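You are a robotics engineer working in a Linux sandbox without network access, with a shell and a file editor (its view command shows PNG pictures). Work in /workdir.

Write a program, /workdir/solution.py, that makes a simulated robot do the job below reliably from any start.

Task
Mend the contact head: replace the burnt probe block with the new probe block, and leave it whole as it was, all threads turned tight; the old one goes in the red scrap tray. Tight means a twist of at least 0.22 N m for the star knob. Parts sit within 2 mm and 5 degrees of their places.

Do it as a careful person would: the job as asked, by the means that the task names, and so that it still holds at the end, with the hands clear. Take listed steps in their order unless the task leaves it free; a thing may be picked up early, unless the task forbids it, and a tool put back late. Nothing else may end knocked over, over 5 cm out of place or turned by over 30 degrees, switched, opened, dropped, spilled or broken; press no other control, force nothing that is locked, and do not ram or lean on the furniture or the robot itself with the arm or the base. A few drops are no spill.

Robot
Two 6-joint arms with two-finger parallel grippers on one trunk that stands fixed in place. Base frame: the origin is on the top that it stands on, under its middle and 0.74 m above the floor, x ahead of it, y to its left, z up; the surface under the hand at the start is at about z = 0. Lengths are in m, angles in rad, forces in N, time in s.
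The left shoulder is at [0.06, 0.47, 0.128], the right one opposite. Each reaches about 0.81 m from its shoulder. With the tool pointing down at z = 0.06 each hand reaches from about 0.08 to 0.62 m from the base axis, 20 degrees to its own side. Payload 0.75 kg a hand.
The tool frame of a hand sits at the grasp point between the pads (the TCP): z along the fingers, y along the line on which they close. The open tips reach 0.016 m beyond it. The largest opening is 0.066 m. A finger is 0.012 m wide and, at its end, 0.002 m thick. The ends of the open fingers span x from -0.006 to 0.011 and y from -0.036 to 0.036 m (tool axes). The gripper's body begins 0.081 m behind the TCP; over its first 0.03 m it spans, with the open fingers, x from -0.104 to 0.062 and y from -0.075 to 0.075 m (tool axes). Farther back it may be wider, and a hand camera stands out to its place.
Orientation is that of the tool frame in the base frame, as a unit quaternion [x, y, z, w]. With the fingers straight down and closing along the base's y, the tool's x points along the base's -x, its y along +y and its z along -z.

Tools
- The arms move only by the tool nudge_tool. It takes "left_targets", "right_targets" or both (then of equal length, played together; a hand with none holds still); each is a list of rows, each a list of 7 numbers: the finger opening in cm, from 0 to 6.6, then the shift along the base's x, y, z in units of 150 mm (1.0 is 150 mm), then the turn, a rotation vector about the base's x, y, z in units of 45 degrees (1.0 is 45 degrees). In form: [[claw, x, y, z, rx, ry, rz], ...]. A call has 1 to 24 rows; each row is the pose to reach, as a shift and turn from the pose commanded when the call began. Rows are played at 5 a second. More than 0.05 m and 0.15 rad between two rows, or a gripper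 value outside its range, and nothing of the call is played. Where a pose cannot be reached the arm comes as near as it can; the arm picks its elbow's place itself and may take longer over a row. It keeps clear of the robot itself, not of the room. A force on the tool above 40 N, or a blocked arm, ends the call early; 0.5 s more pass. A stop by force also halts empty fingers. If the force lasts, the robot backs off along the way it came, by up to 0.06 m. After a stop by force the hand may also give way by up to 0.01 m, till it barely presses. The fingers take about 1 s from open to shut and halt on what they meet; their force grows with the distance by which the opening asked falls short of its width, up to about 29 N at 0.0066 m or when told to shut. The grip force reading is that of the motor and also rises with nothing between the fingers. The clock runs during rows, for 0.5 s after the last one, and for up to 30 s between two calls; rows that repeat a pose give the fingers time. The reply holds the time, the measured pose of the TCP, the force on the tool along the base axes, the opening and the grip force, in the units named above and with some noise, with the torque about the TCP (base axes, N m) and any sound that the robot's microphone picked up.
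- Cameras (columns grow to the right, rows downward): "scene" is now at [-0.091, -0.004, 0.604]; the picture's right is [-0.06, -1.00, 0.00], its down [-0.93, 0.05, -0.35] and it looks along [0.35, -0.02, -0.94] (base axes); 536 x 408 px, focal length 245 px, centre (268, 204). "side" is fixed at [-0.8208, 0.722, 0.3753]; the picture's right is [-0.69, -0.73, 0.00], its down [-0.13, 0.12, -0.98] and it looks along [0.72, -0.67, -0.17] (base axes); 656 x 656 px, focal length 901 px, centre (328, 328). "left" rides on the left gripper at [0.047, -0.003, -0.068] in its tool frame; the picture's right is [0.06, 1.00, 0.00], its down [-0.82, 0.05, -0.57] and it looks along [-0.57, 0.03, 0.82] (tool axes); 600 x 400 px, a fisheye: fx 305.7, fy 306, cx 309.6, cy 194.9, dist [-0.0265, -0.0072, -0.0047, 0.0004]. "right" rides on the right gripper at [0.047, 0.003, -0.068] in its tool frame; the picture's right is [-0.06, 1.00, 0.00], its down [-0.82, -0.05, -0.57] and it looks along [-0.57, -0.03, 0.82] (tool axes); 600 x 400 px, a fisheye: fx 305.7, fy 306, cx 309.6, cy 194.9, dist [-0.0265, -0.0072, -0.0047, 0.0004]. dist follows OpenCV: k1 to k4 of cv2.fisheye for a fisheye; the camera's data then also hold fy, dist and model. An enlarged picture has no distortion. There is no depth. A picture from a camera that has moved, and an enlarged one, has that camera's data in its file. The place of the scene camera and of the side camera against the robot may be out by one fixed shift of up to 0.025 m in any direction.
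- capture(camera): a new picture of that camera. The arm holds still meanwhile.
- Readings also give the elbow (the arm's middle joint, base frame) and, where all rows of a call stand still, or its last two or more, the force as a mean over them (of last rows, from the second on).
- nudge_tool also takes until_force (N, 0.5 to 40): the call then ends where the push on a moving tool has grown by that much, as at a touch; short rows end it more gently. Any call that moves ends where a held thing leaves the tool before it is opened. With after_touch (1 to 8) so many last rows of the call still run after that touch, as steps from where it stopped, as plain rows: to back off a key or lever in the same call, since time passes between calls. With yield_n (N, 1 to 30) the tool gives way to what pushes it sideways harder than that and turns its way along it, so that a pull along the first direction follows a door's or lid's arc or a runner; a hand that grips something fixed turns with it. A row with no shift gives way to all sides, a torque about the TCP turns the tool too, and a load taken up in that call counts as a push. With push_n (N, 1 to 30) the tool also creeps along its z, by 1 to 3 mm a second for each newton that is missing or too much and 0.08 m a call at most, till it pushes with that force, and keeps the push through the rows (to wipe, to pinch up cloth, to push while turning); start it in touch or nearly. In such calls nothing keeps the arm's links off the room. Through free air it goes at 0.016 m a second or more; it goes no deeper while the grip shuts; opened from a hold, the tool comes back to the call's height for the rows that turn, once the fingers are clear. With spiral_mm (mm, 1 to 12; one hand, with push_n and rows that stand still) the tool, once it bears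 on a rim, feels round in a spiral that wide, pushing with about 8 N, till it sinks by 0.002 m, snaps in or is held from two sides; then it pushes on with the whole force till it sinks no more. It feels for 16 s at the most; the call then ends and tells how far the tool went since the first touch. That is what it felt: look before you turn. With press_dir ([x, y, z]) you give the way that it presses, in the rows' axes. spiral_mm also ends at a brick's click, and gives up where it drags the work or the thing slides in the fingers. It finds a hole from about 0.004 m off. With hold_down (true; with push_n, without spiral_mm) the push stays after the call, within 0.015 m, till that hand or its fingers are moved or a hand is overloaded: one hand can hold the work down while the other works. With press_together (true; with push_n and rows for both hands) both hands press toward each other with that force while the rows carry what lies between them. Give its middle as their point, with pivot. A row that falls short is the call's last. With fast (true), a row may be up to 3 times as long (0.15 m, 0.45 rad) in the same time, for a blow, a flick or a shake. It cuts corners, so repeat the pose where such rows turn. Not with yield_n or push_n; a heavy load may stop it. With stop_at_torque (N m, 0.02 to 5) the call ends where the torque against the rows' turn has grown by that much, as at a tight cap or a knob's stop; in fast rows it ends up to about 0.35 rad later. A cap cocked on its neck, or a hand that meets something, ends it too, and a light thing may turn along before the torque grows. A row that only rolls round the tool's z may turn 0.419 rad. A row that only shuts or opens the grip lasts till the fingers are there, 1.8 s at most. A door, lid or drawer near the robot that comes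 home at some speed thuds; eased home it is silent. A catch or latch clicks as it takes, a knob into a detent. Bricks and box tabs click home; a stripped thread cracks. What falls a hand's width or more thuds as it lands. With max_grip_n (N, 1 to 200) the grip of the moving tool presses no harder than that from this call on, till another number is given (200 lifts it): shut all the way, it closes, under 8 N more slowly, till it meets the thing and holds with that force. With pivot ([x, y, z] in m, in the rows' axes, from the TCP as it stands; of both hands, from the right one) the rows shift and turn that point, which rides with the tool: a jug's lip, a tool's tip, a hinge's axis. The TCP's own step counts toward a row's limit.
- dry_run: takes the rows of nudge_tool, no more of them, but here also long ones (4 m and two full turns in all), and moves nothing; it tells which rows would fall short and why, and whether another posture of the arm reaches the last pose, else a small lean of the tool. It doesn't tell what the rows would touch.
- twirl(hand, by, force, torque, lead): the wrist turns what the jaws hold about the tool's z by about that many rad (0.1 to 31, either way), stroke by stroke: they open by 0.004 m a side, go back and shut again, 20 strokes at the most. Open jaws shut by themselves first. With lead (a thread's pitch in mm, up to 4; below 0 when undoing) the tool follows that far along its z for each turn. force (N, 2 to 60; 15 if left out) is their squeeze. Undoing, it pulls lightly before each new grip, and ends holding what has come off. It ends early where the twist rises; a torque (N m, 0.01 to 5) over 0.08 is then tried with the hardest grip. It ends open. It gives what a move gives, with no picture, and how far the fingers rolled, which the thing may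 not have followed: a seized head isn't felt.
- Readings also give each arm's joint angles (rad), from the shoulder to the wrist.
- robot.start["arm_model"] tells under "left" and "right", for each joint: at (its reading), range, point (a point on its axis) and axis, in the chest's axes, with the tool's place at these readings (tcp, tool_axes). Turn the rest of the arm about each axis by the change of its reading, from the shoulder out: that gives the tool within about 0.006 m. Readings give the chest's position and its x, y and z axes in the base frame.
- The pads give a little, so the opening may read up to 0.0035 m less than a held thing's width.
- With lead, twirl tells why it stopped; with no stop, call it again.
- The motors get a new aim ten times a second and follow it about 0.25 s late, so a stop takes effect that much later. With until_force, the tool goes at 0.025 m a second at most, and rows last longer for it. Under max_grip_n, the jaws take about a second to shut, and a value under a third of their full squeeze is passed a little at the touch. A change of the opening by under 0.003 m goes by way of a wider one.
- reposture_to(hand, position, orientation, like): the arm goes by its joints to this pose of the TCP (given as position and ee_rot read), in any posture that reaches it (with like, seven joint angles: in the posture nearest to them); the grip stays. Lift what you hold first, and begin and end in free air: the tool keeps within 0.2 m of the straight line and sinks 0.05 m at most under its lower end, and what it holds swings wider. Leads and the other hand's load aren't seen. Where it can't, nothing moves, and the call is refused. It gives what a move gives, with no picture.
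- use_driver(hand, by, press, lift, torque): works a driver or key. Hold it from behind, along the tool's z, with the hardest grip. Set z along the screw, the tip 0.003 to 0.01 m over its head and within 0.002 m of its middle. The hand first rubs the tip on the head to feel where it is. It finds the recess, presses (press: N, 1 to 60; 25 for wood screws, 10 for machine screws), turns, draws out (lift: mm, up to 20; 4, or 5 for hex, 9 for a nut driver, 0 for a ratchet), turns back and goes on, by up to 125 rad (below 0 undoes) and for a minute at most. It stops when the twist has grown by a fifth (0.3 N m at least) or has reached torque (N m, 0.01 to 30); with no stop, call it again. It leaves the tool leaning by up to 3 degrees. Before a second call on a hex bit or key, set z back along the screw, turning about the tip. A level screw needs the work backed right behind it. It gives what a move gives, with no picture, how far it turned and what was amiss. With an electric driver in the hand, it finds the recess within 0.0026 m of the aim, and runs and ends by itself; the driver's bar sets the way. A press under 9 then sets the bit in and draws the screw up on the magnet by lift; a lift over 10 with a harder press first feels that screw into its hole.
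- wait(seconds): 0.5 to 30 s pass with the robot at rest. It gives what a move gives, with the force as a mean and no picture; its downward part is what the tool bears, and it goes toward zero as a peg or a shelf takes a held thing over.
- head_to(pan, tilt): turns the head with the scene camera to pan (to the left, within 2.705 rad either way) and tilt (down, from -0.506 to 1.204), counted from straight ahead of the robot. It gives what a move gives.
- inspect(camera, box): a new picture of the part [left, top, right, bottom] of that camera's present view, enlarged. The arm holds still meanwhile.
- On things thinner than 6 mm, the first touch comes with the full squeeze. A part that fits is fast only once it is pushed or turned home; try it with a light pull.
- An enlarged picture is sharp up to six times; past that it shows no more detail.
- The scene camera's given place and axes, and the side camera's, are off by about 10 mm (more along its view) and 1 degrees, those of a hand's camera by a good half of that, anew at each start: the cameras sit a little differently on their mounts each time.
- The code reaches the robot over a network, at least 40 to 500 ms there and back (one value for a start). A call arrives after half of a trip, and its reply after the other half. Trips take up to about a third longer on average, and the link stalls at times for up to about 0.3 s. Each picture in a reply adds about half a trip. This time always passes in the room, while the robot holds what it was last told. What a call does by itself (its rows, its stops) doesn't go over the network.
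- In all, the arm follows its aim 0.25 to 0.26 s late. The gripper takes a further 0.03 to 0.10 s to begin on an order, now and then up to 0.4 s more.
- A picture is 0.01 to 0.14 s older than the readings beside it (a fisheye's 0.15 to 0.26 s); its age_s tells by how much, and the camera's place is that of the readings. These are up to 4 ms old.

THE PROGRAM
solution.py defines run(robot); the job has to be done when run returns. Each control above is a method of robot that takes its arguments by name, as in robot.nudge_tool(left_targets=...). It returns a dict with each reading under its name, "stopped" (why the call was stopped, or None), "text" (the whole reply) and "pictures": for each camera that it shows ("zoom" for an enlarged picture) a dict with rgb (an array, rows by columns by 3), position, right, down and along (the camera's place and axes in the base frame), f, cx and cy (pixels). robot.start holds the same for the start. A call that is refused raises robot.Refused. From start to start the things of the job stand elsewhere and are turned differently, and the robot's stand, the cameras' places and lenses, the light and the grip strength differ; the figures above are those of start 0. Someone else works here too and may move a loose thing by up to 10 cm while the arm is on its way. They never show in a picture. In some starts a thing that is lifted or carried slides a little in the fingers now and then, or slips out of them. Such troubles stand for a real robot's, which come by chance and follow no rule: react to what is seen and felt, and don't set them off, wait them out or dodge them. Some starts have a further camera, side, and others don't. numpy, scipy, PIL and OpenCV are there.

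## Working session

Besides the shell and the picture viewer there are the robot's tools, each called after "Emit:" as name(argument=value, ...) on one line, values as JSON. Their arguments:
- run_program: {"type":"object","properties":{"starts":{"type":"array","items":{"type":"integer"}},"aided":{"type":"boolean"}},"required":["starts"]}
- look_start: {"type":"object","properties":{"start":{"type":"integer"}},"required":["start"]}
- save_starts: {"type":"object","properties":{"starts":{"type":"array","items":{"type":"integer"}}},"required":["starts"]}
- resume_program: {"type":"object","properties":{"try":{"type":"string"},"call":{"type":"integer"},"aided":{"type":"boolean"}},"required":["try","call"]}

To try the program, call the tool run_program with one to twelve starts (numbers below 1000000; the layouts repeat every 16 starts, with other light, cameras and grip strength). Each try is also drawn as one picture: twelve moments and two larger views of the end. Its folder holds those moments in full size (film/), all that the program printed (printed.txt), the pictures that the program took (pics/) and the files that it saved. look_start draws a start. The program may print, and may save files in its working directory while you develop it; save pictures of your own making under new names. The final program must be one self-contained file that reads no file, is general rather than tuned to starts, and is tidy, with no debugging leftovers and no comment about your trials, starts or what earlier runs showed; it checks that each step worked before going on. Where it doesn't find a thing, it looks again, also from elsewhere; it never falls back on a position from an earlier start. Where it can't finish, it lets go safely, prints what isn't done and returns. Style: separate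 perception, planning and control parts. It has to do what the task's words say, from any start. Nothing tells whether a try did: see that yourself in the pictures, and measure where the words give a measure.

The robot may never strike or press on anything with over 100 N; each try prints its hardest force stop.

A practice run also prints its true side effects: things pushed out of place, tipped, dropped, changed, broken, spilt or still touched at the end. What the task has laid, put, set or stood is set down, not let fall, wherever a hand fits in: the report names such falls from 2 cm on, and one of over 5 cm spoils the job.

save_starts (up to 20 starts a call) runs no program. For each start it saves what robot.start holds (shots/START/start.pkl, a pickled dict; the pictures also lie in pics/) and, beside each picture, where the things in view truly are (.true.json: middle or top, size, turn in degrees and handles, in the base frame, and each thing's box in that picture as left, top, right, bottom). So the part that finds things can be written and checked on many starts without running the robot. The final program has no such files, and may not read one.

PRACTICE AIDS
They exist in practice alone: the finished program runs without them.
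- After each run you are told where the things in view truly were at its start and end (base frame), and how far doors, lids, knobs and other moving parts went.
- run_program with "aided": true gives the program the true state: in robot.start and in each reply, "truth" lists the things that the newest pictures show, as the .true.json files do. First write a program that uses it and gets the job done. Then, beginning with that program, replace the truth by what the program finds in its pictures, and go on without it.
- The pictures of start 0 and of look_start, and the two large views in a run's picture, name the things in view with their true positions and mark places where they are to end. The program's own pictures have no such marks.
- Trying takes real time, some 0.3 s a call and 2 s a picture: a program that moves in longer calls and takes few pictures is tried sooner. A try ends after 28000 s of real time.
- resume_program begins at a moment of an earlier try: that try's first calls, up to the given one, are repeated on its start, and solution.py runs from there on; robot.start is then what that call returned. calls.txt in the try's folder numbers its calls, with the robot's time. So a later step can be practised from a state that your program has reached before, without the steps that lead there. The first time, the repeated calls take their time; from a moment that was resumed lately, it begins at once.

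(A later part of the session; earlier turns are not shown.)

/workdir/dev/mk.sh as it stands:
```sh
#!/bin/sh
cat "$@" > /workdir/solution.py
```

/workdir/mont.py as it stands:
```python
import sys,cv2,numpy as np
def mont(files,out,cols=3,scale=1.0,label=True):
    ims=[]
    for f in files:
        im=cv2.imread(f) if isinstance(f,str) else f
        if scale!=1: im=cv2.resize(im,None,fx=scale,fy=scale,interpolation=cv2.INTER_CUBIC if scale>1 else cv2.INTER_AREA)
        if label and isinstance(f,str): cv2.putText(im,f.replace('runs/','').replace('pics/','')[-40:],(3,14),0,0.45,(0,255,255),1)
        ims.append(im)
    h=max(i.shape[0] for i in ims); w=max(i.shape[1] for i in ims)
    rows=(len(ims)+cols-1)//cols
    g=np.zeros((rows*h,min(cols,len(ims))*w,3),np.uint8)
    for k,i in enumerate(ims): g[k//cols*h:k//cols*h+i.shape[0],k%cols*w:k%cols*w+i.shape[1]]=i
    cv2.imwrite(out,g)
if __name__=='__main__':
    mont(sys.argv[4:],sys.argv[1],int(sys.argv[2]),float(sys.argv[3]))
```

```bash
cd /workdir; cat src/h_plan.py src/i_arm.py
```

```text
# ======================================================================================
# Planning: grasps, free places and routes
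# ======================================================================================

FULLY_OPEN = 66 * MM
MOST_LEAN = 38 * DEG
OVER_LOOSE_THINGS = 42 * MM

# `tool` is in the part's frame; `depth` is how far the fingers reach down past the part.
Grasp = namedtuple('Grasp', 'tool width opening depth')


def wrist_angle(shoulder, tool):
    """About where the last joint stands with the tool at this pose."""
    out = tool[:2, 3] - shoulder[:2]
    return wrapped(np.arctan2(out[1], out[0]) - heading(tool))


def straight(shoulder, start, goal, pace=25 * MM, spin=0.13):
    """Poses along a straight line, rolling the way round that the wrist has room for."""
    swing = wrapped(heading(goal) - heading(start))
    change = wrist_angle(shoulder, goal) - wrist_angle(shoulder, start)
    if abs(change + swing) > np.pi and abs(swing) > 20 * DEG:
        swing -= 2 * np.pi * np.sign(swing)
    shift = goal[:3, 3] - start[:3, 3]
    lean = turn_vector(turn([0, 0, -swing]) @ goal[:3, :3] @ start[:3, :3].T)
    count = int(max(norm(shift) / pace, (abs(swing) + norm(lean)) / spin)) + 1
    return [pose(start[:3, 3] + share * shift,
                 turn([0, 0, share * swing]) @ turn(share * lean) @ start[:3, :3])
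            for share in np.arange(1, count + 1) / count]


def through(shoulder, stops, **pace):
    return [each for a, b in zip(stops, stops[1:]) for each in straight(shoulder, a, b, **pace)]


def hovering(tool, points):
    """The tool raised so that its points (in its own frame) pass over all loose things."""
    return raised(tool, max(OVER_LOOSE_THINGS - apply(tool, points)[:, 2].min(), 0))


def suits_the_seat(part, hold):
    """Whether the part, held like this, can be put in its seat with the head in view."""
    tool = inverse(nearest_alike(part, hold, inverse(part.usual_grasp)))
    return tool_lean(tool) < 17 * DEG and abs(wrapped(heading(tool) - 90 * DEG)) < 32 * DEG


def pinch_poses(part, place):
    """All poses of the tool at the part's level pinches, with the pinch's width."""
    for axis, point, width in part.pinches:
        across = place[:3, :3] @ axis
        if abs(across[2]) < np.sin(35 * DEG):
            down = (across * across[2] - UP) / np.sqrt(1 - across[2] ** 2)
            for side, lean in product((1, -1), (0, 12, -12, 24, -24, 36, -36)):
                axes = np.c_[np.cross(side * across, down), side * across, down]
                yield pose(apply(place, point), axes @ turn([0, lean * DEG, 0])) @ pose(-PAD), width


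def grasp_options(world, shoulder, part):
    """Grasps that touch nothing, the best first.

    The best are those with which the part can go into its seat, or else be stood upright.
    """
    place, options = world.poses[part], []
    for tool, width in pinch_poses(part, place):
        wrist, inner = abs(wrist_angle(shoulder, tool)), inverse(place) @ tool
        if wrist > 168 * DEG:
            continue
        cost = wrist / np.pi + (width - part.pinches[0][2]) ** 2 / (20 * MM) ** 2
        cost += 2 * abs(tool[2, 1]) + 0.5 * (part is KNOB and width > part.pinches[0][2])
        if part is BURNT:
            cost += tool_lean(tool) / (20 * DEG)
        else:
            cost += tool_lean(inner) / (20 * DEG) + 2 * (not suits_the_seat(part, inverse(inner)))
        for squeeze, (room, rise) in enumerate(((24, 0), (24, 4), (12, 0), (12, 4))):
            opening = min(width + room * MM, FULLY_OPEN)
            points = gripper_points(opening)
            low = apply(tool, points)[:, 2].min()
            goal = backed(tool, max(rise * MM, (1.5 * MM - low) / -tool[2, 2]))
            depth = FINGER_TIP - apply(inverse(goal) @ place, part.hull)[:, 2].min()
            way = np.vstack([apply(backed(goal, back), points) for back in (0, depth / 2, depth)])
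            if low > -4 * MM and world.gap(way, part) > 1.5 * MM:
                grasp = Grasp(inverse(place) @ goal, width, opening, depth)
                options.append((cost + 0.4 * squeeze, grasp))
                break
    return [grasp for _, grasp in sorted(options, key=lambda option: option[0])]


def best_stance(hold):
    """The held part's attitude that is nearest to upright within the lean of the tool."""
    lean = turn_onto(inverse(hold)[:3, 2], -UP)
    return turn(lean * max(1 - MOST_LEAN / max(norm(lean), 1e-9), 0))


def parking_options(world, shoulder, part, hold):
    """Poses in which to stand the held part on the bench, well clear of all else."""
    head, stance, options = world.poses[HEAD][:3, 3], best_stance(hold), []
    for spot in head + grid(np.eye(3), (0.12, 0.24), 0.02):
        if spot[0] < 0.04 or not 0.22 < norm((spot - shoulder)[:2]) < 0.45:
            continue
        room = world.gap(spot + grid(np.eye(3), (0.02, 0.02), 0.02) + [0, 0, 0.0122])
        if room < 0.03 or any(norm((spot - other)[:2]) < 0.09 for other in world.taken):
            continue
        for yaw in np.arange(-3, 5) * 45 * DEG:
            place = resting(part, spot, yaw, stance)
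            tools = [place @ inverse(hold), resting(part, spot, yaw) @ part.usual_grasp]
            wrist = max(abs(wrist_angle(shoulder, tool)) for tool in tools)
            if wrist < 140 * DEG:
                cost = 0.3 * norm(spot - head) - min(room, 0.06) + 0.01 * wrist + 0.004 * abs(yaw)
                options.append((cost, place, tools))
    points, tried = gripper_points(FULLY_OPEN), []
    for _, place, tools in sorted(options, key=lambda option: option[0]):
        if (not any(is_near(place, other, 0.05, 20 * DEG) for other in tried)
                and min(world.gap(apply(tool, points)) for tool in tools) > 0.02):
            tried.append(place)
            yield place


def tray_options(world, held):
    """Poses for the burnt block, now at `held`, in the middle of the tray's floor."""
    return [raised(resting(BURNT, world.poses[TRAY][:3, 3], yaw * DEG, held[:3, :3]), TRAY_FLOOR)
            for yaw in (0, 45, -45, 90, -90, 180)]


def route_options(world, shoulder, points, start, goal):
    """Lists of stops on which the tool's points keep clear of all things, the lowest first."""
    ends = start[2, 3], goal[2, 3]
    heights = [min(ends)] + [max(ends) + rise for rise in (0, 0.015, 0.03, 0.05, 0.08, 0.12)]
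    middle = (start[:3, 3] + goal[:3, 3]) / 2
    detours = [[pose(middle + [x, 0, 0], end[:3, :3])]
               for x in (0.05, -0.05) for end in (goal, start)]
    for detour, height in product([[]] + detours, heights):
        stops = [hovering(raised(stop, max(height - stop[2, 3], 0)), points)
                 for stop in [start] + detour + [goal]]
        if all(world.gap(apply(each, points)) > 13 * MM
               for each in through(shoulder, stops, pace=15 * MM, spin=0.2)):
            yield stops + [goal]


def viewpoints(world, shoulder):
    """Poses from which a hand's camera sees the head and the bench round it."""
    middle, side = apply(world.poses[HEAD], HEAD.middle), np.sign(shoulder[1])
    views = ((0, 0.05, -90), (0, 0.1, -90), (0.07, 0.13, -90), (0, 0.22, -90), (0, 0.05, 0),
             (0, 0.22, 0))
    return [tool_down((middle[0] + x, middle[1] + side * y, 0.17), side * yaw * DEG)
            for x, y, yaw in views]


# ======================================================================================
# Control: moving an arm
# ======================================================================================

ROWS_A_CALL, SHIFT_UNIT, TURN_UNIT = 24, 0.15, 45 * DEG
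HAND_VIEW, FINGER_VIEW = [155, 0, 465, 310], [150, 40, 470, 360]


class Trouble(Exception):
    """A step didn't work out; looking again and trying anew may mend it."""


class Link:
    """The robot with its newest readings."""

    def __init__(self, robot):
        self.robot, self.readings = robot, robot.start

    def call(self, control, **arguments):
        try:
            reply = getattr(self.robot, control)(**arguments)
        except self.robot.Refused as refusal:
            raise Trouble(f'{control} was refused: {refusal}') from refusal
        if 'left_position' in reply:
            self.readings = reply
        return reply

    def shoulder(self, side):
        joints = self.robot.start['arm_model'][side]
        return np.array(joints['point'][0]) + self.robot.start['chest position']

    def picture(self, camera, box=None):
        if box is None:
            return Picture(self.call('capture', camera=camera)['pictures'][camera])
        reply = self.call('inspect', camera=camera, box=[int(round(edge)) for edge in box])
        return Picture(reply['pictures']['zoom'])


class Arm:
    """Moves one arm. Poses are true ones; its tracker turns them into readings."""

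    def __init__(self, link, side, world):
        self.link, self.side, self.world, self.tracker = link, side, world, Tracker(world)
        self.shoulder = link.shoulder(side)
        self.opening, self.held_width = FULLY_OPEN, 0.0
        self.refresh()
        nearly_down = is_near(tool_down(self.tool[:3, 3]), self.tool, MM, 3 * DEG)
        self.aim = (tool_down((0, 0, 0)) if nearly_down else self.tool)[:3, :3]

    def reading(self, name):
        return np.array(self.link.readings[f'{self.side}_{name}'], float)

    def refresh(self):
        rotation = Rotation.from_quat(self.reading('ee_rot')).as_matrix()
        self.tracker.read = pose(self.reading('position'), rotation)
        self.tracker.opening = float(self.reading('gripper_width'))

    @property
    def tool(self):
        return self.tracker.tool

    @property
    def load(self):
        return self.tracker.load

    def push(self, way):
        """The force against a move along `way`, the joints' friction included."""
        return -float(self.reading('ft_force') @ way)

    def twist(self):
        """The torque against a clockwise roll, the last joint's friction included."""
        return -float(self.reading('wrist_torque') @ self.tracker.read[:3, 2])

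    def rows(self, origin, readings):
        """Rows that lead from `origin` through poses, all as the readings would give them.

        The turns are made about the axes of the commanded pose, which the arm trails,
        and they run on past half a turn.
        """
        trail, last, rows = self.aim @ origin[:3, :3].T, np.zeros(3), []
        for each in readings:
            vector = trail @ turn_vector(each[:3, :3] @ origin[:3, :3].T)
            if norm(vector - last) > np.pi:
                vector *= 1 - 2 * np.pi / max(norm(vector), 1e-9)
            shift, last = (each[:3, 3] - origin[:3, 3]) / SHIFT_UNIT, vector
            rows.append([self.opening * 100, *shift.tolist(), *(vector / TURN_UNIT).tolist()])
        return rows

    def follow(self, poses, **options):
        """Plays the poses. Gives why the robot stopped early, or None."""
        origin, poses = self.tracker.read, [self.tracker.reading_for(each) for each in poses]
        while poses:
            some, poses = poses[:ROWS_A_CALL], poses[ROWS_A_CALL:]
            rows = self.rows(origin, some)
            reply = self.link.call('nudge_tool', **{f'{self.side}_targets': rows}, **options)
            self.refresh()
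            self.aim, origin = turn(np.array(rows[-1][4:]) * TURN_UNIT) @ self.aim, some[-1]
            if reply['stopped']:
                self.aim = self.tracker.read[:3, :3]
                return reply['stopped']
        return None

    def can_pass(self, stops):
        """Whether the arm can pass the stops without meeting the robot or a joint's end."""
        poses = through(self.shoulder, [self.tool] + stops)
        some = np.unique(np.linspace(0, len(poses) - 1, ROWS_A_CALL).round().astype(int))
        rows = self.rows(self.tracker.read, [self.tracker.reading_for(poses[k]) for k in some])
        reply = self.link.call('dry_run', **{f'{self.side}_targets': rows})
        return 'fall short' not in reply['text']

    def go(self, goal, **pace):
        stopped = self.follow(straight(self.shoulder, self.tool, goal, **pace))
        if self.load and self.tracker.opening < self.held_width - 8 * MM:
            name, self.tracker.load = self.load.name, None
            raise Trouble(f'the {name} slipped out of the fingers')
        if stopped:
            raise Trouble(f'the {self.side} arm was stopped: {stopped}')

    def settle(self, goal, within=1 * MM, tries=2, **pace):
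        """Goes to the goal again and again, as the soft joints come to rest short of it."""
        for _ in range(tries):
            if not is_near(self.tool, goal, within, within / (100 * MM)):
                self.go(goal, **pace)

    def advance(self, goal, step, press, way=-UP):
        """Feels its way to the goal along `way`. Gives whether something bars it first."""
        def left():
            return (goal[:3, 3] - self.tool[:3, 3]) @ way
        free = [max(self.push(way), 0.0)]
        for _ in range(int(left() / step) + 10):
            before = left()
            if before < 1.2 * MM:
                break
            self.go(pose(-way * max(before - step, 0)) @ goal)
            if before - left() > min(step, before) / 2:
                free.append(self.push(way))
            elif self.push(way) > np.median(free) + press:
                return True
        return False

    def draw_up(self, height, pull):
        """Draws the load straight up. Gives False, back at the start, if it is held fast."""
        start, free = self.tool, max(self.push(UP), 0.0)
        for _ in range(int(height / (3 * MM)) + 4):
            risen = self.tool[2, 3] - start[2, 3]
            if risen > height - 2 * MM:
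                break
            self.go(raised(start, min(risen + (4 * MM if risen < 3 * MM else 8 * MM), height)))
            if self.push(UP) > free + pull and self.tool[2, 3] - start[2, 3] < risen + MM:
                self.go(raised(start, -self.push(UP) * 0.4 * MM))
                return False
        return True

    def withdraw(self, distance=35 * MM):
        """Draws the open fingers back, at first in short steps so that they keep their line."""
        start = self.tool
        for back in (4 * MM, 9 * MM, 16 * MM, distance):
            self.go(backed(start, back))

    def roll(self, angle, **options):
        """Turns the tool about its own z, clockwise as seen from above."""
        count = int(abs(angle) / 0.3) + 1
        self.follow([self.tool @ upright((0, 0, 0), angle * (k + 1) / count)
                     for k in range(count)], **options)

    def set_opening(self, opening):
        self.opening = min(opening, FULLY_OPEN)
        self.follow([self.tool])

    def shut_on(self, part, width):
        self.set_opening(0.0)
        self.held_width = self.tracker.opening
        if not -4 * MM < self.held_width - width < 6 * MM:
            self.set_opening(max(width, self.held_width) + 20 * MM)
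            raise Trouble(f'the fingers did not shut well on the {part.name}')
```

```bash
cd /workdir; cat src/j_hand.py src/k_job.py
```

```text
# ======================================================================================
# Control: handling parts by sight
# ======================================================================================

class Hand(Arm):
    """An arm that finds its way, and picks and places parts by what its camera sees."""

    def bulk(self):
        """Points on the hand and its load, in the tool's frame."""
        points = gripper_points(max(self.opening, self.tracker.opening))
        if self.load:
            points = np.vstack([points, apply(self.tracker.hold, self.load.surface)])
        return points

    def travel(self, goal):
        routes = route_options(self.world, self.shoulder, self.bulk(), self.tool, goal)
        for stops in islice(routes, 10):
            if self.can_pass(stops):
                for stop in stops:
                    self.settle(stop, 6 * MM)
                return
        raise Trouble(f'no clear way was found for the {self.side} hand')

    def can_reach(self, *stops):
        """A rough test, by a way from above, of whether the arm gets to some poses."""
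        above = raised(stops[0], max(0.15 - stops[0][2, 3], 0))
        return self.can_pass([raised(self.tool, max(0.15 - self.tool[2, 3], 0)), above, *stops])

    def rest_pose(self):
        """Out of the other hand's way and of the scene camera's view; a load is kept low."""
        if self.load:
            return tool_down((0.29, self.shoulder[1], 0.09))
        return tool_down((0.24, 0.85 * self.shoulder[1], 0.28))

    def park(self):
        if norm((self.tool - self.rest_pose())[:3, 3]) > 0.05:
            self.travel(self.rest_pose())

    def back_off(self):
        """Gets clear of whatever the hand was busy with."""
        if not self.load and self.opening == 0:
            self.set_opening(self.tracker.opening + 20 * MM)
        if self.tool[2, 3] < 0.11:
            self.go(raised(self.tool, 4 * MM))
            self.go(raised(self.tool, 20 * MM), pace=10 * MM)

    def look(self):
        picture = self.link.picture(self.side, HAND_VIEW)
        self.tracker.update(picture)
        return picture

    def look_at(self, thing):
        """Gives whether a thing is about where it should be, and corrects its pose.

        If it isn't there, it is looked for in the rest of the picture or else forgotten.
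        """
        picture = self.look()
        if self.tracker.sight(picture, thing):
            return True
        del self.world.poses[thing]
        if thing is not TRAY:
            self.tracker.discover(picture, thing)
        return False

    def make_sure_of(self, thing):
        if not self.look_at(thing):
            raise Trouble(f'the {thing.name} is not where it was')

    def get_bearings(self):
        """Finds how the hand's camera sits and, from above the head, where the hand truly is."""
        tracker = self.tracker
        self.set_opening(FULLY_OPEN)
        for view in viewpoints(self.world, self.shoulder)[:3]:
            self.travel(view)
            if tracker.mount is None:
                tracker.calibrate(self.link.picture(self.side, FINGER_VIEW))
            if tracker.mount is not None:
                if tracker.sight(self.link.picture(self.side, HAND_VIEW), HEAD):
                    return
        raise Trouble(f'the {self.side} hand did not see the head')

    def search_for(self, part):
        """Looks for a part from several places with the hand's own camera."""
        for view in filter(self.can_reach, viewpoints(self.world, self.shoulder)):
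            self.travel(view)
            if self.tracker.discover(self.look(), part):
                return True
        return False

    def hover_over(self, part):
        """Chooses a grasp and goes above it; chooses anew if the part lies otherwise."""
        for _ in range(3):
            place = self.world.poses[part]
            for grasp in grasp_options(self.world, self.shoulder, part)[:30]:
                near = backed(place @ grasp.tool, grasp.depth + 6 * MM)
                if self.can_reach(raised(near, 25 * MM), near, place @ grasp.tool):
                    break
            else:
                del self.world.poses[part]
                raise Trouble(f'no way was found to grip the {part.name}')
            self.set_opening(grasp.opening)
            self.travel(hovering(raised(near, 25 * MM), self.bulk()))
            self.make_sure_of(part)
            if is_near(place, self.world.poses[part], 10 * MM, 8 * DEG):
                break
        return grasp

    def pick(self, part):
        poses, grasp = self.world.poses, self.hover_over(part)
        self.settle(backed(poses[part] @ grasp.tool, grasp.depth + 6 * MM), 2 * MM)
        self.make_sure_of(part)
        goal = poses[part] @ grasp.tool
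        self.advance(goal, 7 * MM, 9, goal[:3, 2])
        self.make_sure_of(part)
        goal = poses[part] @ grasp.tool
        if not is_near(self.tool, goal, 6 * MM, 10 * DEG):
            raise Trouble(f'the fingers did not get round the {part.name}')
        self.settle(goal, 1.5 * MM)
        self.shut_on(part, grasp.width)

        seat, height = self.world.seat(part), 20 * MM
        if norm((poses[part] - seat)[:2, 3]) < 35 * MM:
            height = max(height, seat[2, 3] + part.entry + 10 * MM - self.world.underside(part))
        hold = inverse(self.tool) @ poses.pop(part)
        self.tracker.load = part
        self.tracker.hold = nearest_alike(part, hold, inverse(part.usual_grasp))
        if not self.draw_up(height, 14):
            self.release()
            raise Trouble(f'the {part.name} did not come free')
        self.look()

    def release(self):
        """Lets go of a load that stands on something, and looks at it from a little higher."""
        part = self.load
        self.go(raised(self.tool, 1 * MM))
        self.world.note(part, self.tool @ self.tracker.hold)
        self.tracker.load = None
        self.set_opening(self.held_width + 22 * MM)
        self.withdraw()
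        self.look_at(part)

    def set_down(self, place):
        """Lowers the load till it bears on something, about at `place`, and lets go."""
        goal = place @ inverse(self.tracker.hold)
        if not self.advance(raised(goal, 8 * MM), 8 * MM, 12):
            self.advance(raised(goal, -14 * MM), 2 * MM, 3)
        self.release()

    def carry_over(self, places, height):
        """Carries the load to above the first of the places that the arm reaches."""
        for place in islice(places, 12):
            goal = place @ inverse(self.tracker.hold)
            if self.can_reach(raised(goal, height), goal):
                self.travel(raised(goal, height))
                return place
        raise Trouble(f'no place was found for the {self.load.name}')

    def stand_aside(self):
        """Stands the load on a free spot of the bench, as upright as the grasp allows."""
        part = self.load
        places = parking_options(self.world, self.shoulder, part, self.tracker.hold)
        place = self.carry_over(places, OVER_LOOSE_THINGS)
        spot = apply(place, part.middle)
        if not self.tracker.sees_bare_bench(self.look(), spot, part.radius):
            self.world.taken.append(spot)
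            raise Trouble('something is in the way')
        self.set_down(place)

    def set_down_here(self):
        held = self.tool @ self.tracker.hold
        self.set_down(raised(held, -apply(held, self.load.hull)[:, 2].min()))

    def put_in_tray(self):
        poses = self.world.poses
        tray = poses[TRAY]
        place = self.carry_over(tray_options(self.world, self.tool @ self.tracker.hold), 46 * MM)
        self.make_sure_of(TRAY)
        place = pose((poses[TRAY] - tray)[:3, 3]) @ place
        self.settle(raised(place @ inverse(self.tracker.hold), 42 * MM), 4 * MM)
        self.set_down(place)

    def insert(self, rest):
        """Lowers the load into its seat till it stands `rest` above its final place.

        Gives whether it went in; if not, it is still held.
        """
        part, tracker = self.load, self.tracker
        seat = self.world.seat(part)

        def goal(height, aside=(0, 0)):
            return seat @ pose((*np.multiply(aside, MM), height)) @ inverse(tracker.hold)

        self.travel(goal(max(part.entry + 22 * MM, 0.09 - part.seat[2, 3])))
        self.look()
        for aside in ((0, 0), (0, 0), (0, 1.2), (0, -1.2), (1.2, 0), (-1.2, 0)):
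            self.settle(goal(part.entry + 13 * MM), 2 * MM, tries=3, pace=10 * MM)
            self.look()
            for height in (10, 8, 6):
                self.go(goal(part.entry + height * MM, aside))
            self.look()
            if not (tracker.head_seen and tracker.load_seen and suits_the_seat(part, tracker.hold)):
                return False
            self.advance(goal(rest - 5 * MM, aside), 2 * MM, 8)
            self.look()
            miss = step_between(raised(seat, rest), self.tool @ tracker.hold)
            if norm(miss[:2]) < 3 * MM and miss[2] < 2 * MM and norm(miss[3:5]) < 5 * DEG:
                self.release()
                return True
            self.draw_up(part.entry + 13 * MM - rest - miss[2], 25)
        return False


class KnobTurner:
    """Turns the star knob on its stud, stroke by stroke, and watches its height."""

    STROKE, OPENING = 120 * DEG, 48 * MM
    TIGHT = 0.38  # N m over the running friction: well above the 0.22 N m that are asked for

    def __init__(self, hand):
        self.hand, self.world = hand, hand.world

    def grip_pose(self, back=0.0):
        """The tool over the stud with its pads on two flats, rolled `back` from its view."""
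        yaw = 100 * DEG + wrapped(yaw_of(self.world.poses[KNOB]) - 10 * DEG, KNOB.period)
        position = apply(self.world.seat(KNOB), (0, 0, self.world.knob_height() + 26.5 * MM))
        return tool_down(position, yaw - back)

    def see_height(self):
        self.hand.make_sure_of(KNOB)
        if not self.world.is_knob_on_stud():
            raise Trouble('the star knob is not on the stud')
        return self.world.knob_height()

    def measure(self):
        self.hand.settle(self.grip_pose(), 2 * MM, spin=0.14)
        return self.see_height()

    def reach(self):
        self.hand.set_opening(self.OPENING)
        self.hand.travel(raised(self.grip_pose(), 35 * MM))
        self.see_height()
        self.hand.settle(raised(self.grip_pose(), 18 * MM), 2 * MM)
        return self.measure()

    def grip(self, back=0.0):
        self.hand.settle(self.grip_pose(back), 1.2 * MM, tries=4, spin=0.14)
        self.hand.shut_on(KNOB, KNOB.pinches[0][2])
        return heading(self.hand.tool)

    def let_go(self, gripped_at):
        """Opens, and moves the knob's believed pose along its thread."""
        turned, height = wrapped(heading(self.hand.tool) - gripped_at), self.world.knob_height()
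        self.hand.set_opening(self.OPENING)
        rise = np.clip(height + PITCH * turned / (2 * np.pi), 0, THREAD_LENGTH) - height
        self.world.poses[KNOB] = self.world.poses[KNOB] @ upright((0, 0, rise), turned)

    def stroke(self, direction, **options):
        """One stroke, down the thread for direction 1 and up for -1. Gives the twist."""
        gripped_at = self.grip(0.0 if direction > 0 else self.STROKE)
        self.hand.roll(direction * self.STROKE, **options)
        twist = self.hand.twist()
        self.let_go(gripped_at)
        return twist

    def undo(self):
        """Turns the knob up till it rides loose on the stud's end."""
        height = self.reach()
        for _ in range(14):
            last = height > THREAD_LENGTH - 0.45 * MM
            for _ in range(2 if last else 3):
                self.stroke(-1)
            before, height = height, self.measure()
            if last or (height > THREAD_LENGTH - 1.5 * MM and height < before + 0.4 * MM):
                self.hand.withdraw(25 * MM)
                return
        raise Trouble('the star knob does not come off')

    def run_down(self):
        """Turns the knob down to near its seat. Gives the twist that this takes."""
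        height, twists = self.reach(), []
        for count in range(14):
            strokes = min(int((height - 0.3 * MM) / (PITCH * self.STROKE / (2 * np.pi))), 3)
            if strokes < 1:
                return np.median(twists) if twists else 0.1
            if count > 2 and height > THREAD_LENGTH - 1 * MM:
                self.hand.withdraw(25 * MM)
                self.hand.pick(KNOB)
                raise Trouble('the star knob does not take the thread')
            twists += [self.stroke(1, stop_at_torque=0.4) for _ in range(strokes)]
            height = self.measure()
        raise Trouble('the star knob does not run down its thread')

    def tighten(self):
        """Gives the twist that the knob took, over the friction."""
        friction = self.run_down()
        for _ in range(6):
            gripped_at = self.grip()
            for _ in range(15):
                self.hand.roll(self.STROKE / 15)
                twist = self.hand.twist() - friction
                if twist > self.TIGHT:
                    self.hand.roll(-1.5 * DEG)
                    self.let_go(gripped_at)
                    self.hand.withdraw()
                    return twist
            self.let_go(gripped_at)
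            self.measure()
        raise Trouble('the star knob does not get tight')


# ======================================================================================
# The job
# ======================================================================================

class Job:
    """The steps. Each begins from what is known, so that it can simply be tried again."""

    def __init__(self, robot):
        self.link = Link(robot)
        self.world = World([self.link.shoulder(side) for side in ('left', 'right')])
        self.surveyor = Surveyor(self.link, self.world)
        self.hands = [Hand(self.link, side, self.world) for side in ('left', 'right')]
        self.left, self.right = self.hands
        self.turner = KnobTurner(self.right)

    def know(self, thing, hand):
        """Finds a thing whose place isn't known: by the scene camera, else by the hand's."""
        if thing in self.world.poses:
            return
        for each in self.hands:
            each.park()
        if not (self.surveyor.find(thing) or hand.search_for(thing)):
            raise Trouble(f'the {thing.name} was not found')

    def find_head(self):
        if HEAD in self.world.poses:
            return
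        for hand in self.hands:
            hand.go(raised(hand.tool, max(0.31 - hand.tool[2, 3], 0.0)))
            hand.go(raised(hand.rest_pose(), 0.03))
        for pan, tilt in ((0, 1.15), (0, 0.95), (0.15, 1.2), (-0.15, 1.2)):
            self.link.call('head_to', pan=pan, tilt=tilt)
            if self.surveyor.find_head():
                return
        raise Trouble('the contact head was not found')

    def get_ready(self):
        """Finds the things, and moves the world's frame to where the right arm feels it."""
        self.find_head()
        for thing in (TRAY, NEW):
            self.surveyor.find(thing)
        self.right.get_bearings()
        shift = -self.right.tracker.offset * [1, 1, 0]
        self.surveyor.correct(pose(shift))
        self.right.tracker.offset += shift

    def take_off(self, part):
        hand = self.right
        if not hand.load:
            self.know(part, hand)
            if self.world.underside(part) < 8 * MM:
                return
            if part is KNOB and self.world.is_knob_on_stud():
                self.turner.undo()
            hand.pick(part)
        hand.stand_aside()

    def scrap_burnt_block(self):
        hand = self.left
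        self.right.park()
        if hand.tracker.read_when_seen is None:
            hand.get_bearings()
        self.know(TRAY, hand)
        if not hand.load:
            self.know(BURNT, hand)
            if self.world.is_in_tray(BURNT):
                return
            hand.pick(BURNT)
        hand.put_in_tray()
        self.know(BURNT, hand)
        if not self.world.is_in_tray(BURNT):
            raise Trouble('the burnt probe block is not in the tray')

    def put_on(self, part):
        """Seats a part. One that lies or is held wrongly is first stood aside and taken anew."""
        hand = self.right
        self.left.park()
        for _ in range(6):
            if not hand.load:
                self.know(part, hand)
                if self.world.is_knob_on_stud() if part is KNOB else self.world.is_seated(part):
                    return
                hand.pick(part)
            rest = THREAD_LENGTH if part is KNOB else 0.0
            if not (suits_the_seat(part, hand.tracker.hold) and hand.insert(rest)):
                hand.stand_aside()
        raise Trouble(f'the {part.name} is not in its seat')

    def screw_on_knob(self):
        self.put_on(KNOB)
        print(f'the star knob is tight at about {self.turner.tighten():.2f} N m')

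    def check_head(self):
        hand = self.right
        for part in (KNOB, BAR, NEW):
            self.know(part, hand)
            hand.travel(self.world.poses[HEAD] @ tool_down((0, 0.01, 0.13), 90 * DEG))
            if not (hand.look_at(part) and self.world.is_seated(part)):
                raise Trouble(f'the {part.name} was not seen in its seat')

    def persist(self, step, tries=8):
        for attempt in range(tries):
            try:
                if attempt:
                    for hand in self.hands:
                        hand.back_off()
                step()
                return True
            except Trouble as trouble:
                print(trouble)
        return False

    def clear_away(self):
        for hand in self.hands:
            for let_go in (hand.stand_aside, hand.set_down_here):
                self.persist(lambda: hand.load and let_go(), 2)
            self.persist(hand.park, 3)

    def steps(self):
        return [('find the contact head', self.get_ready),
                ('take off the star knob', lambda: self.take_off(KNOB)),
                ('take off the clamp bar', lambda: self.take_off(BAR)),
                ('put the burnt probe block in the tray', self.scrap_burnt_block),
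                ('seat the new probe block', lambda: self.put_on(NEW)),
                ('put on the clamp bar', lambda: self.put_on(BAR)),
                ('screw on the star knob', self.screw_on_knob),
                ('check the head', self.check_head)]

    def do(self):
        steps = self.steps()
        while steps and self.persist(steps[0][1]):
            steps.pop(0)
        self.clear_away()
        if steps:
            print('not done: ' + '; '.join(name for name, _ in steps))
        else:
            print('the contact head is mended')


def run(robot):
    Job(robot).do()
```

```bash
cd /workdir; cat dev/dbg.py dev/res.py dev/lg.sh dev/common.py dev/ov.py
```

```text
# ---- dev only
import pickle, io as _io, time as _time
np.set_printoptions(precision=4,suppress=True,linewidth=200)
LOGF=open('log.txt','w')
def log(*a): print(*a,file=LOGF,flush=True)
def fmt(T): return '%s %s'%((T[:3,3]*1e3).round(1),np.degrees(turn_vector(T)).round(1))
FLIP=np.diag([-1.,1,-1,1])
DBG=dict(truth=[],fits=[],n=0,world=None,step=0)
def thing(n):
    for t in DBG['truth']:
        if t['name']==n: return t
def rel(T):
    w=DBG['world']; return inverse(w.poses[HEAD])@T if w and HEAD in w.poses else T
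def true_pose(part):
    t=thing(part.name) if part is not TRAY else thing('red scrap tray')
    return t and '%s y%d t%d'%((np.array(t['centre'])*1e3).round(),wrapped((t['yaw']+90)*DEG)/DEG,t['tilt'])
_call=Link.call
def call(self,control,**a):
    DBG['n']+=1; r=_call(self,control,**a)
    if 'truth' in r: DBG['truth']=r['truth']
    if r.get('stopped'): log('   #%d STOP'%DBG['n'],control,r['stopped'])
    ex=[x for x in r['text'].split('\n') if x and not x.startswith(('left','right','chest','head','time','stopped'))]
    if ex and control in('nudge_tool','twirl','wait'): log('   #%d TEXT'%DBG['n'],ex)
    if control=='dry_run': DBG['dry']=r['text'][:150].replace('\n',' ')
    return r
Link.call=call
def show(arm,tag=''):
    t=arm.tracker; s='#%d %s %s F%s w%.1f g%.0f'%(DBG['n'],tag,fmt(rel(arm.tool)@FLIP),arm.reading('ft_force'),t.opening*1e3,arm.reading('grasp_force'))
    if t.load: s+=' | load '+fmt(inverse(t.load.seat)@rel(arm.tool@t.hold))+' true '+str(true_pose(t.load))
    elif DBG.get('part'): s+=' true '+str(true_pose(DBG['part']))
    log(s)
NAMES={HEAD:'head',TRAY:'tray',BAR:'bar',KNOB:'knob',NEW:'new',BURNT:'burnt',LEAFLET:'leaflet'}
def _others(others): return [(NAMES.get(b) or [k for k in FINGERS if FINGERS[k] is b][0],T) for b,T in others if b in NAMES or b in FINGERS.values()]
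def _keep(**k):
    DBG['fits'].append(dict(n=DBG['n'],**k))
    with open('fits.pkl','ab') as f: pickle.dump(DBG['fits'][-1],f)
_locate=locate
def locate(picture,th,guess,doubt,others=()):
    f=_locate(picture,th,guess,doubt,others); DBG['fit']=f
    _keep(thing=NAMES.get(th),guess=guess,doubt=doubt,placed=f.placed,share=f.share,count=f.count,others=_others(others)); return f
_sight=Tracker.sight
def sight(self,picture,thing,*a):
    T=self.tool; r=_sight(self,picture,thing,*a); f=DBG['fit']
    log('   #%d sight'%DBG['n'],NAMES[thing],r,'%.2f %d'%(f.share,f.count),'tool',fmt(pose(self.tool[:3,3]-T[:3,3],self.tool[:3,:3]@T[:3,:3].T)),'' if thing is HEAD else 'at '+fmt(rel(self.world.poses[thing]))+' true '+str(true_pose(thing)))
    return r
Tracker.sight=sight
_sl=Tracker.sight_load
def sight_load(self,picture):
    T=self.hold; r=_sl(self,picture); f=DBG['fit']
    log('   #%d load'%DBG['n'],r,'%.2f %d'%(f.share,f.count),'change',fmt(inverse(T)@self.hold)); return r
Tracker.sight_load=sight_load
_cal=Tracker.calibrate
def calibrate(self,picture):
    r=_cal(self,picture); log('   calib',r,r and fmt(inverse(inverse(picture.pose)@self.read)@inverse(self.mount))); return r
Tracker.calibrate=calibrate
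def _found(f,th,camera,others,**k):
    P=camera@f.placed; log('   #%d recognise'%DBG['n'],th.name,'%.2f %d'%(f.share,f.count),'mid',(apply(P,th.middle)*1e3).round(),'y%d t%d'%(yaw_of(P)/DEG,tilt_of(P)/DEG),'true',true_pose(th))
    _keep(thing=NAMES.get(th),placed=f.placed,camera=camera,share=f.share,count=f.count,others=_others(others),**k); return f
_fl,_fh,_ff=find_loose,find_head,find_leaflet
def find_loose(picture,camera,th,spot,others): return _found(_fl(picture,camera,th,spot,others),th,camera,others,spot=spot,truth=thing(th.name))
def find_head(picture,spot): return _found(_fh(picture,spot),HEAD,picture.pose,(),spot=spot)
def find_leaflet(picture): return _found(_ff(picture),LEAFLET,picture.pose,())
def wrap(cls,name,after=True):
    f=getattr(cls,name)
    def g(self,*a,**k):
        arm=self if isinstance(self,Arm) else getattr(self,'hand',None)
        DBG['world']=self.world; link=(arm or self).link
        if arm and arm.load: DBG['part']=arm.load
        for x in a:
            if isinstance(x,Part): DBG['part']=x
        if not after and not(name=='know' and a[0] in self.world.poses): log('#%d >> %s'%(DBG['n'],name),*[x.name for x in a if isinstance(x,Body)],'t=%d real=%d'%(link.readings['time'],_time.time()-T0))
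        r=f(self,*a,**k)
        if after: show(arm,name+('' if r is None else '=%.3g'%r if np.isscalar(r) else ''))
        return r
    setattr(cls,name,g)
T0=_time.time()
for n in 'get_ready take_off scrap_burnt_block put_on check_head know clear_away'.split(): wrap(Job,n,False)
for n in 'pick insert stand_aside set_down put_in_tray release get_bearings search_for'.split(): wrap(Hand,n,False)
for n in 'undo tighten'.split(): wrap(KnobTurner,n,False)
for n in 'stroke tighten'.split(): wrap(KnobTurner,n)
wrap(Hand,'travel')
for n in 'shut_on draw_up advance withdraw'.split(): wrap(Arm,n)
_cf=Arm.can_pass
def can_pass(self,stops):
    r=_cf(self,stops)
    if not r: log('   #%d cannot reach'%DBG['n'],fmt(stops[-1]@FLIP),DBG['dry'][:90])
    return r
Arm.can_pass=can_pass
_ti=Trouble.__init__
def _tinit(self,text): log('#%d TROUBLE %s'%(DBG['n'],text)); _ti(self,text)
Trouble.__init__=_tinit

def _named(job):
    d={v:k for k,v in NAMES.items()}; d.update(stand=job.world.stand,world=job.world,link=job.link,left=job.left,right=job.right,ltr=job.left.tracker,rtr=job.right.tracker); return d
def _state(job): return (job.surveyor,job.world,job.left,job.right,job.left.tracker,job.right.tracker)
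def snapshot(job):
    ids={id(v):k for k,v in _named(job).items()}
    class P(pickle.Pickler):
        def persistent_id(s,o): return ids.get(id(o))
    b=_io.BytesIO(); P(b).dump([o.__dict__ for o in _state(job)]); return b.getvalue()
def restore(job,blob):
    d=_named(job)
    class U(pickle.Unpickler):
        def persistent_load(s,k): return d[k]
    for o,st in zip(_state(job),U(_io.BytesIO(blob)).load()): o.__dict__.update(st)
    job.left.refresh(); job.right.refresh(); DBG['world']=job.world
SNAPS=[]
def snap(job):
    SNAPS.append((DBG['n'],DBG['step'],snapshot(job))); pickle.dump(SNAPS,open('snaps.pkl','wb')); log('#%d SNAP step %d'%(DBG['n'],DBG['step']))
_steps=Job.steps
def steps(self):
    def mk(i,f):
        def g(): DBG['step']=i; snap(self); f()
        return g
    return [(n,mk(i,f)) for i,(n,f) in enumerate(_steps(self))][DBG['step']:]
Job.steps=steps
# usage: res.py run call [experiment.py with def experiment(job)] -> solution.py that resumes from that snapshot
import sys,pickle,base64,subprocess
run,n=sys.argv[1],int(sys.argv[2])
S=[s for s in pickle.load(open(f'/workdir/runs/{run}/snaps.pkl','rb')) if s[0]==n][0]
subprocess.run('cd /workdir; dev/mk.sh src/*.py dev/dbg.py '+' '.join(sys.argv[3:]),shell=True)
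open('/workdir/solution.py','a').write(f'''
def run(robot):
    import base64
    job=Job(robot); restore(job,base64.b64decode({base64.b64encode(S[2])!r})); DBG['n']={n}; DBG['step']={S[1]}
    {'experiment(job)' if sys.argv[3:] else 'job.do()'}
''')
#!/bin/sh
# lg.sh run from to  (call numbers)
awk -v a=$2 -v b=$3 '{m=match($0,/#[0-9]+/); n=m?substr($0,RSTART+1,RLENGTH-1)+0:n; if(n>=a&&n<=b)print}' /workdir/runs/$1/log.txt | sed 's/ sd \[[^]]*\]//; s/  */ /g; s/\[ /[/g; s/ \]/]/g; s/tool \[-\?0\. -\?0\. -\?0\.\] \[-\?0\. -\?0\. -\?0\.\]//' | cut -c1-200
import json,glob,pickle,sys,time
for f in sorted(glob.glob('/workdir/src/*.py')): exec(compile(open(f).read(),f,'exec'))
np.set_printoptions(precision=4,suppress=True,linewidth=170)
sys.path.insert(0,'/workdir')
from mont import mont
def load(path):
    path=path[:-4] if path.endswith('.png') else path
    d=json.load(open(path+'.json')); d['rgb']=cv2.imread(path+'.png')[:,:,::-1].copy(); return Picture(d)
def draw(pic,members,placed,others=(),im=None,scale=1):
    if im is None: im=cv2.resize(pic.rgb[:,:,::-1].copy(),None,fx=scale,fy=scale,interpolation=cv2.INTER_CUBIC)
    o=Outline(pic,members,placed,others)
    if len(o.points)==0: return im
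    off,tr=o.find(placed,3)
    for p,a,t in zip(o.pixels(placed),off,tr):
        q=((p+0.5)*scale-0.5)*16
        cv2.circle(im,(int(q[0]),int(q[1])),16,(0,255,0) if abs(a)<1.5 and t>0.2 else (255,0,255),-1,cv2.LINE_AA,4)
    return im
def fmt(T): return '%s %s'%((T[:3,3]*1e3).round(1),np.degrees(turn_vector(T)).round(2))
def truths(s):
    return {x['name']:x for f in glob.glob(f'/workdir/shots/{s}/pics/*.true.json') for x in (lambda j:j if isinstance(j,list) else j.get('things',j))(json.load(open(f)))}
BODY=dict(head=HEAD,tray=TRAY,bar=BAR,knob=KNOB,new=NEW,burnt=BURNT,leaflet=LEAFLET); BODY.update(FINGERS)
def picmap(run):
    calls=[int(l.split()[0]) for l in open(f'/workdir/runs/{run}/calls.txt') if l.split()[-1] in('inspect','capture')]
    files=sorted(glob.glob(f'/workdir/runs/{run}/pics/*.png'),key=lambda f:int(f.split('/')[-1].split('_')[0])); files=[f for f in files if not f.split('/')[-1].startswith('000')]
    return dict(zip(calls[-len(files):],files))
def fits(run):
    m=picmap(run); F=[]; fh=open(f'/workdir/runs/{run}/fits.pkl','rb')
    try:
        while 1:
            x=pickle.load(fh); F+=x if isinstance(x,list) else [x]
    except EOFError: pass
    for f in F: f['file']=m.get(f['n']); f['O']=[(BODY[k],T) for k,T in f['others']]
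    return F
def overlay(run,ns,out='/tmp/m.png',cols=3,scale=0.9):
    F=fits(run); m=picmap(run); ims=[]
    for n in ns:
        pic=load(m[n]); im=pic.rgb[:,:,::-1].copy()
        for f in F:
            if f['n']==n and f['thing']: draw(pic,alone(BODY[f['thing']]),f['placed'],f['O'],im)
        cv2.putText(im,str(n),(5,590),0,0.7,(0,255,255),2); ims.append(im)
    mont(ims,out,cols,scale)
exec(open('/workdir/dev/common.py').read())
overlay(sys.argv[1],[int(a) for a in sys.argv[2:]],cols=min(3,len(sys.argv)-2))
```

```bash
cd /workdir; dev/mk.sh src/*.py dev/dbg.py; python3 -c "import solution" ; rm -f log.txt
```

```text
(no output)
```

Emit:
run_program(starts=[1,2,3,4,5,11], aided=true)

```text
start 1: the program ran to its end; ended at 1031 s after 679 calls; force stops 0; side effects: none; picture: runs/017_start1/film.png
truly, at the start (base frame, m): new probe block middle [0.116, -0.343, 0.017], turned 132.0 degrees; clamp bar middle [0.13, -0.077, 0.054], turned -90.0 degrees; star knob middle [0.13, -0.074, 0.073], turned -90.0 degrees; burnt probe block middle [0.13, -0.022, 0.051], turned -90.0 degrees; scrap tray top [0.125, 0.2, 0.004], turned -90.0 degrees; leaflet middle [0.406, 0.054, 0.133], turned -95.0 degrees; red scrap tray middle [0.125, 0.2, 0.018], turned -90.0 degrees
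truly, at the end (base frame, m): new probe block middle [0.13, -0.022, 0.051], turned -90.0 degrees; clamp bar middle [0.13, -0.077, 0.054], turned -90.0 degrees; star knob middle [0.13, -0.074, 0.072], turned 117.0 degrees; burnt probe block middle [0.127, 0.197, 0.021], turned -89.0 degrees; scrap tray top [0.125, 0.2, 0.004], turned -90.0 degrees; red scrap tray middle [0.125, 0.2, 0.018], turned -90.0 degrees; leaflet middle [0.406, 0.054, 0.133], turned -95.0 degrees
the star knob is tight at about 0.45 N m
the contact head is mended

start 2: the program ran to its end; ended at 842 s after 633 calls; force stops 0; side effects: none; picture: runs/017_start2/film.png
truly, at the start (base frame, m): new probe block middle [0.269, -0.108, 0.017], turned 34.0 degrees; clamp bar middle [0.18, -0.077, 0.054], turned -90.0 degrees; star knob middle [0.18, -0.074, 0.073], turned -90.0 degrees; burnt probe block middle [0.18, -0.022, 0.051], turned -90.0 degrees; scrap tray top [0.175, 0.2, 0.004], turned -90.0 degrees; leaflet middle [0.45, 0.044, 0.133], turned -85.0 degrees; red scrap tray middle [0.175, 0.2, 0.018], turned -90.0 degrees
truly, at the end (base frame, m): new probe block middle [0.18, -0.022, 0.051], turned -90.0 degrees; clamp bar middle [0.18, -0.077, 0.054], turned -90.0 degrees; star knob middle [0.18, -0.074, 0.072], turned -123.0 degrees; burnt probe block middle [0.178, 0.201, 0.021], turned -89.0 degrees; scrap tray top [0.175, 0.2, 0.004], turned -90.0 degrees; red scrap tray middle [0.175, 0.2, 0.018], turned -90.0 degrees
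the star knob is tight at about 0.39 N m
the contact head is mended

start 3: the program ran to its end; ended at 745 s after 640 calls; force stops 0; side effects: none; picture: runs/017_start3/film.png
truly, at the start (base frame, m): new probe block middle [0.068, -0.131, 0.017], turned -171.0 degrees; clamp bar middle [0.13, -0.027, 0.054], turned -90.0 degrees; star knob middle [0.13, -0.024, 0.073], turned -90.0 degrees; burnt probe block middle [0.13, 0.028, 0.051], turned -90.0 degrees; scrap tray top [0.125, 0.25, 0.004], turned -90.0 degrees; leaflet middle [0.346, -0.005, 0.133], turned -86.0 degrees; red scrap tray middle [0.125, 0.25, 0.018], turned -90.0 degrees
truly, at the end (base frame, m): new probe block middle [0.13, 0.028, 0.051], turned -90.0 degrees; clamp bar middle [0.13, -0.027, 0.054], turned -90.0 degrees; star knob middle [0.13, -0.024, 0.072], turned 111.0 degrees; burnt probe block middle [0.126, 0.249, 0.021], turned -89.0 degrees; scrap tray top [0.125, 0.25, 0.004], turned -90.0 degrees; red scrap tray middle [0.125, 0.25, 0.018], turned -90.0 degrees; leaflet middle [0.346, -0.005, 0.133], turned -86.0 degrees
the star knob is tight at about 0.45 N m
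the contact head is mended

start 4: the program ran to its end; ended at 742 s after 666 calls; force stops 0; side effects: none; picture: runs/017_start4/film.png
truly, at the start (base frame, m): new probe block middle [0.154, -0.125, 0.017], turned 175.0 degrees; clamp bar middle [0.18, -0.027, 0.054], turned -90.0 degrees; star knob middle [0.18, -0.024, 0.073], turned -90.0 degrees; burnt probe block middle [0.18, 0.028, 0.051], turned -90.0 degrees; scrap tray top [0.175, 0.25, 0.004], turned -90.0 degrees; red scrap tray middle [0.175, 0.25, 0.018], turned -90.0 degrees; leaflet middle [0.501, -0.021, 0.133], turned -96.0 degrees
truly, at the end (base frame, m): new probe block middle [0.18, 0.028, 0.051], turned -90.0 degrees; clamp bar middle [0.18, -0.027, 0.054], turned -90.0 degrees; star knob middle [0.18, -0.024, 0.072], turned -127.0 degrees; burnt probe block middle [0.176, 0.253, 0.021], turned -88.0 degrees; scrap tray top [0.175, 0.25, 0.004], turned -90.0 degrees; red scrap tray middle [0.175, 0.25, 0.018], turned -90.0 degrees
the star knob is tight at about 0.51 N m
the contact head is mended

start 5: the program ran to its end; ended at 740 s after 638 calls; force stops 0; side effects: none; picture: runs/017_start5/film.png
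truly, at the start (base frame, m): new probe block middle [0.163, -0.257, 0.017], turned -5.0 degrees; clamp bar middle [0.18, -0.077, 0.054], turned -90.0 degrees; star knob middle [0.18, -0.074, 0.073], turned -90.0 degrees; burnt probe block middle [0.18, -0.022, 0.051], turned -90.0 degrees; scrap tray top [0.175, 0.2, 0.004], turned -90.0 degrees; leaflet middle [0.47, -0.019, 0.133], turned -94.0 degrees; red scrap tray middle [0.175, 0.2, 0.018], turned -90.0 degrees
truly, at the end (base frame, m): new probe block middle [0.18, -0.022, 0.051], turned -90.0 degrees; clamp bar middle [0.18, -0.077, 0.054], turned -90.0 degrees; star knob middle [0.18, -0.074, 0.072], turned 96.0 degrees; burnt probe block middle [0.175, 0.199, 0.021], turned -90.0 degrees; scrap tray top [0.175, 0.2, 0.004], turned -90.0 degrees; red scrap tray middle [0.175, 0.2, 0.018], turned -90.0 degrees
the star knob is tight at about 0.47 N m
the contact head is mended

start 11: the program ran to its end; ended at 471 s after 361 calls; force stops 0; side effects: none; picture: runs/017_start11/film.png
truly, at the start (base frame, m): new probe block middle [0.02, -0.306, 0.017], turned -29.0 degrees; clamp bar middle [0.13, -0.077, 0.054], turned -90.0 degrees; star knob middle [0.13, -0.074, 0.073], turned -90.0 degrees; burnt probe block middle [0.13, -0.022, 0.051], turned -90.0 degrees; scrap tray top [0.125, 0.2, 0.004], turned -90.0 degrees; leaflet middle [0.378, -0.156, 0.133], turned -99.0 degrees
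truly, at the end (base frame, m): new probe block middle [0.087, -0.31, 0.017], turned -29.0 degrees; clamp bar middle [0.19, -0.214, 0.006], turned -135.0 degrees; star knob middle [0.108, -0.233, 0.013], turned 151.0 degrees; burnt probe block middle [0.125, 0.199, 0.021], turned -90.0 degrees; scrap tray top [0.125, 0.2, 0.004], turned -90.0 degrees; leaflet middle [0.378, -0.156, 0.133], turned -99.0 degrees; red scrap tray middle [0.125, 0.2, 0.018], turned -90.0 degrees
the new probe block is not where it was
no place was found for the new probe block
no place was found for the new probe block
no place was found for the new probe block
no place was found for the new probe block
no place was found for the new probe block
no place was found for the new probe block
no place was found for the new probe block
no place was found for the new probe block
no place was found for the new probe block
not done: seat the new probe block; put on the clamp bar; screw on the star knob; check the head
```

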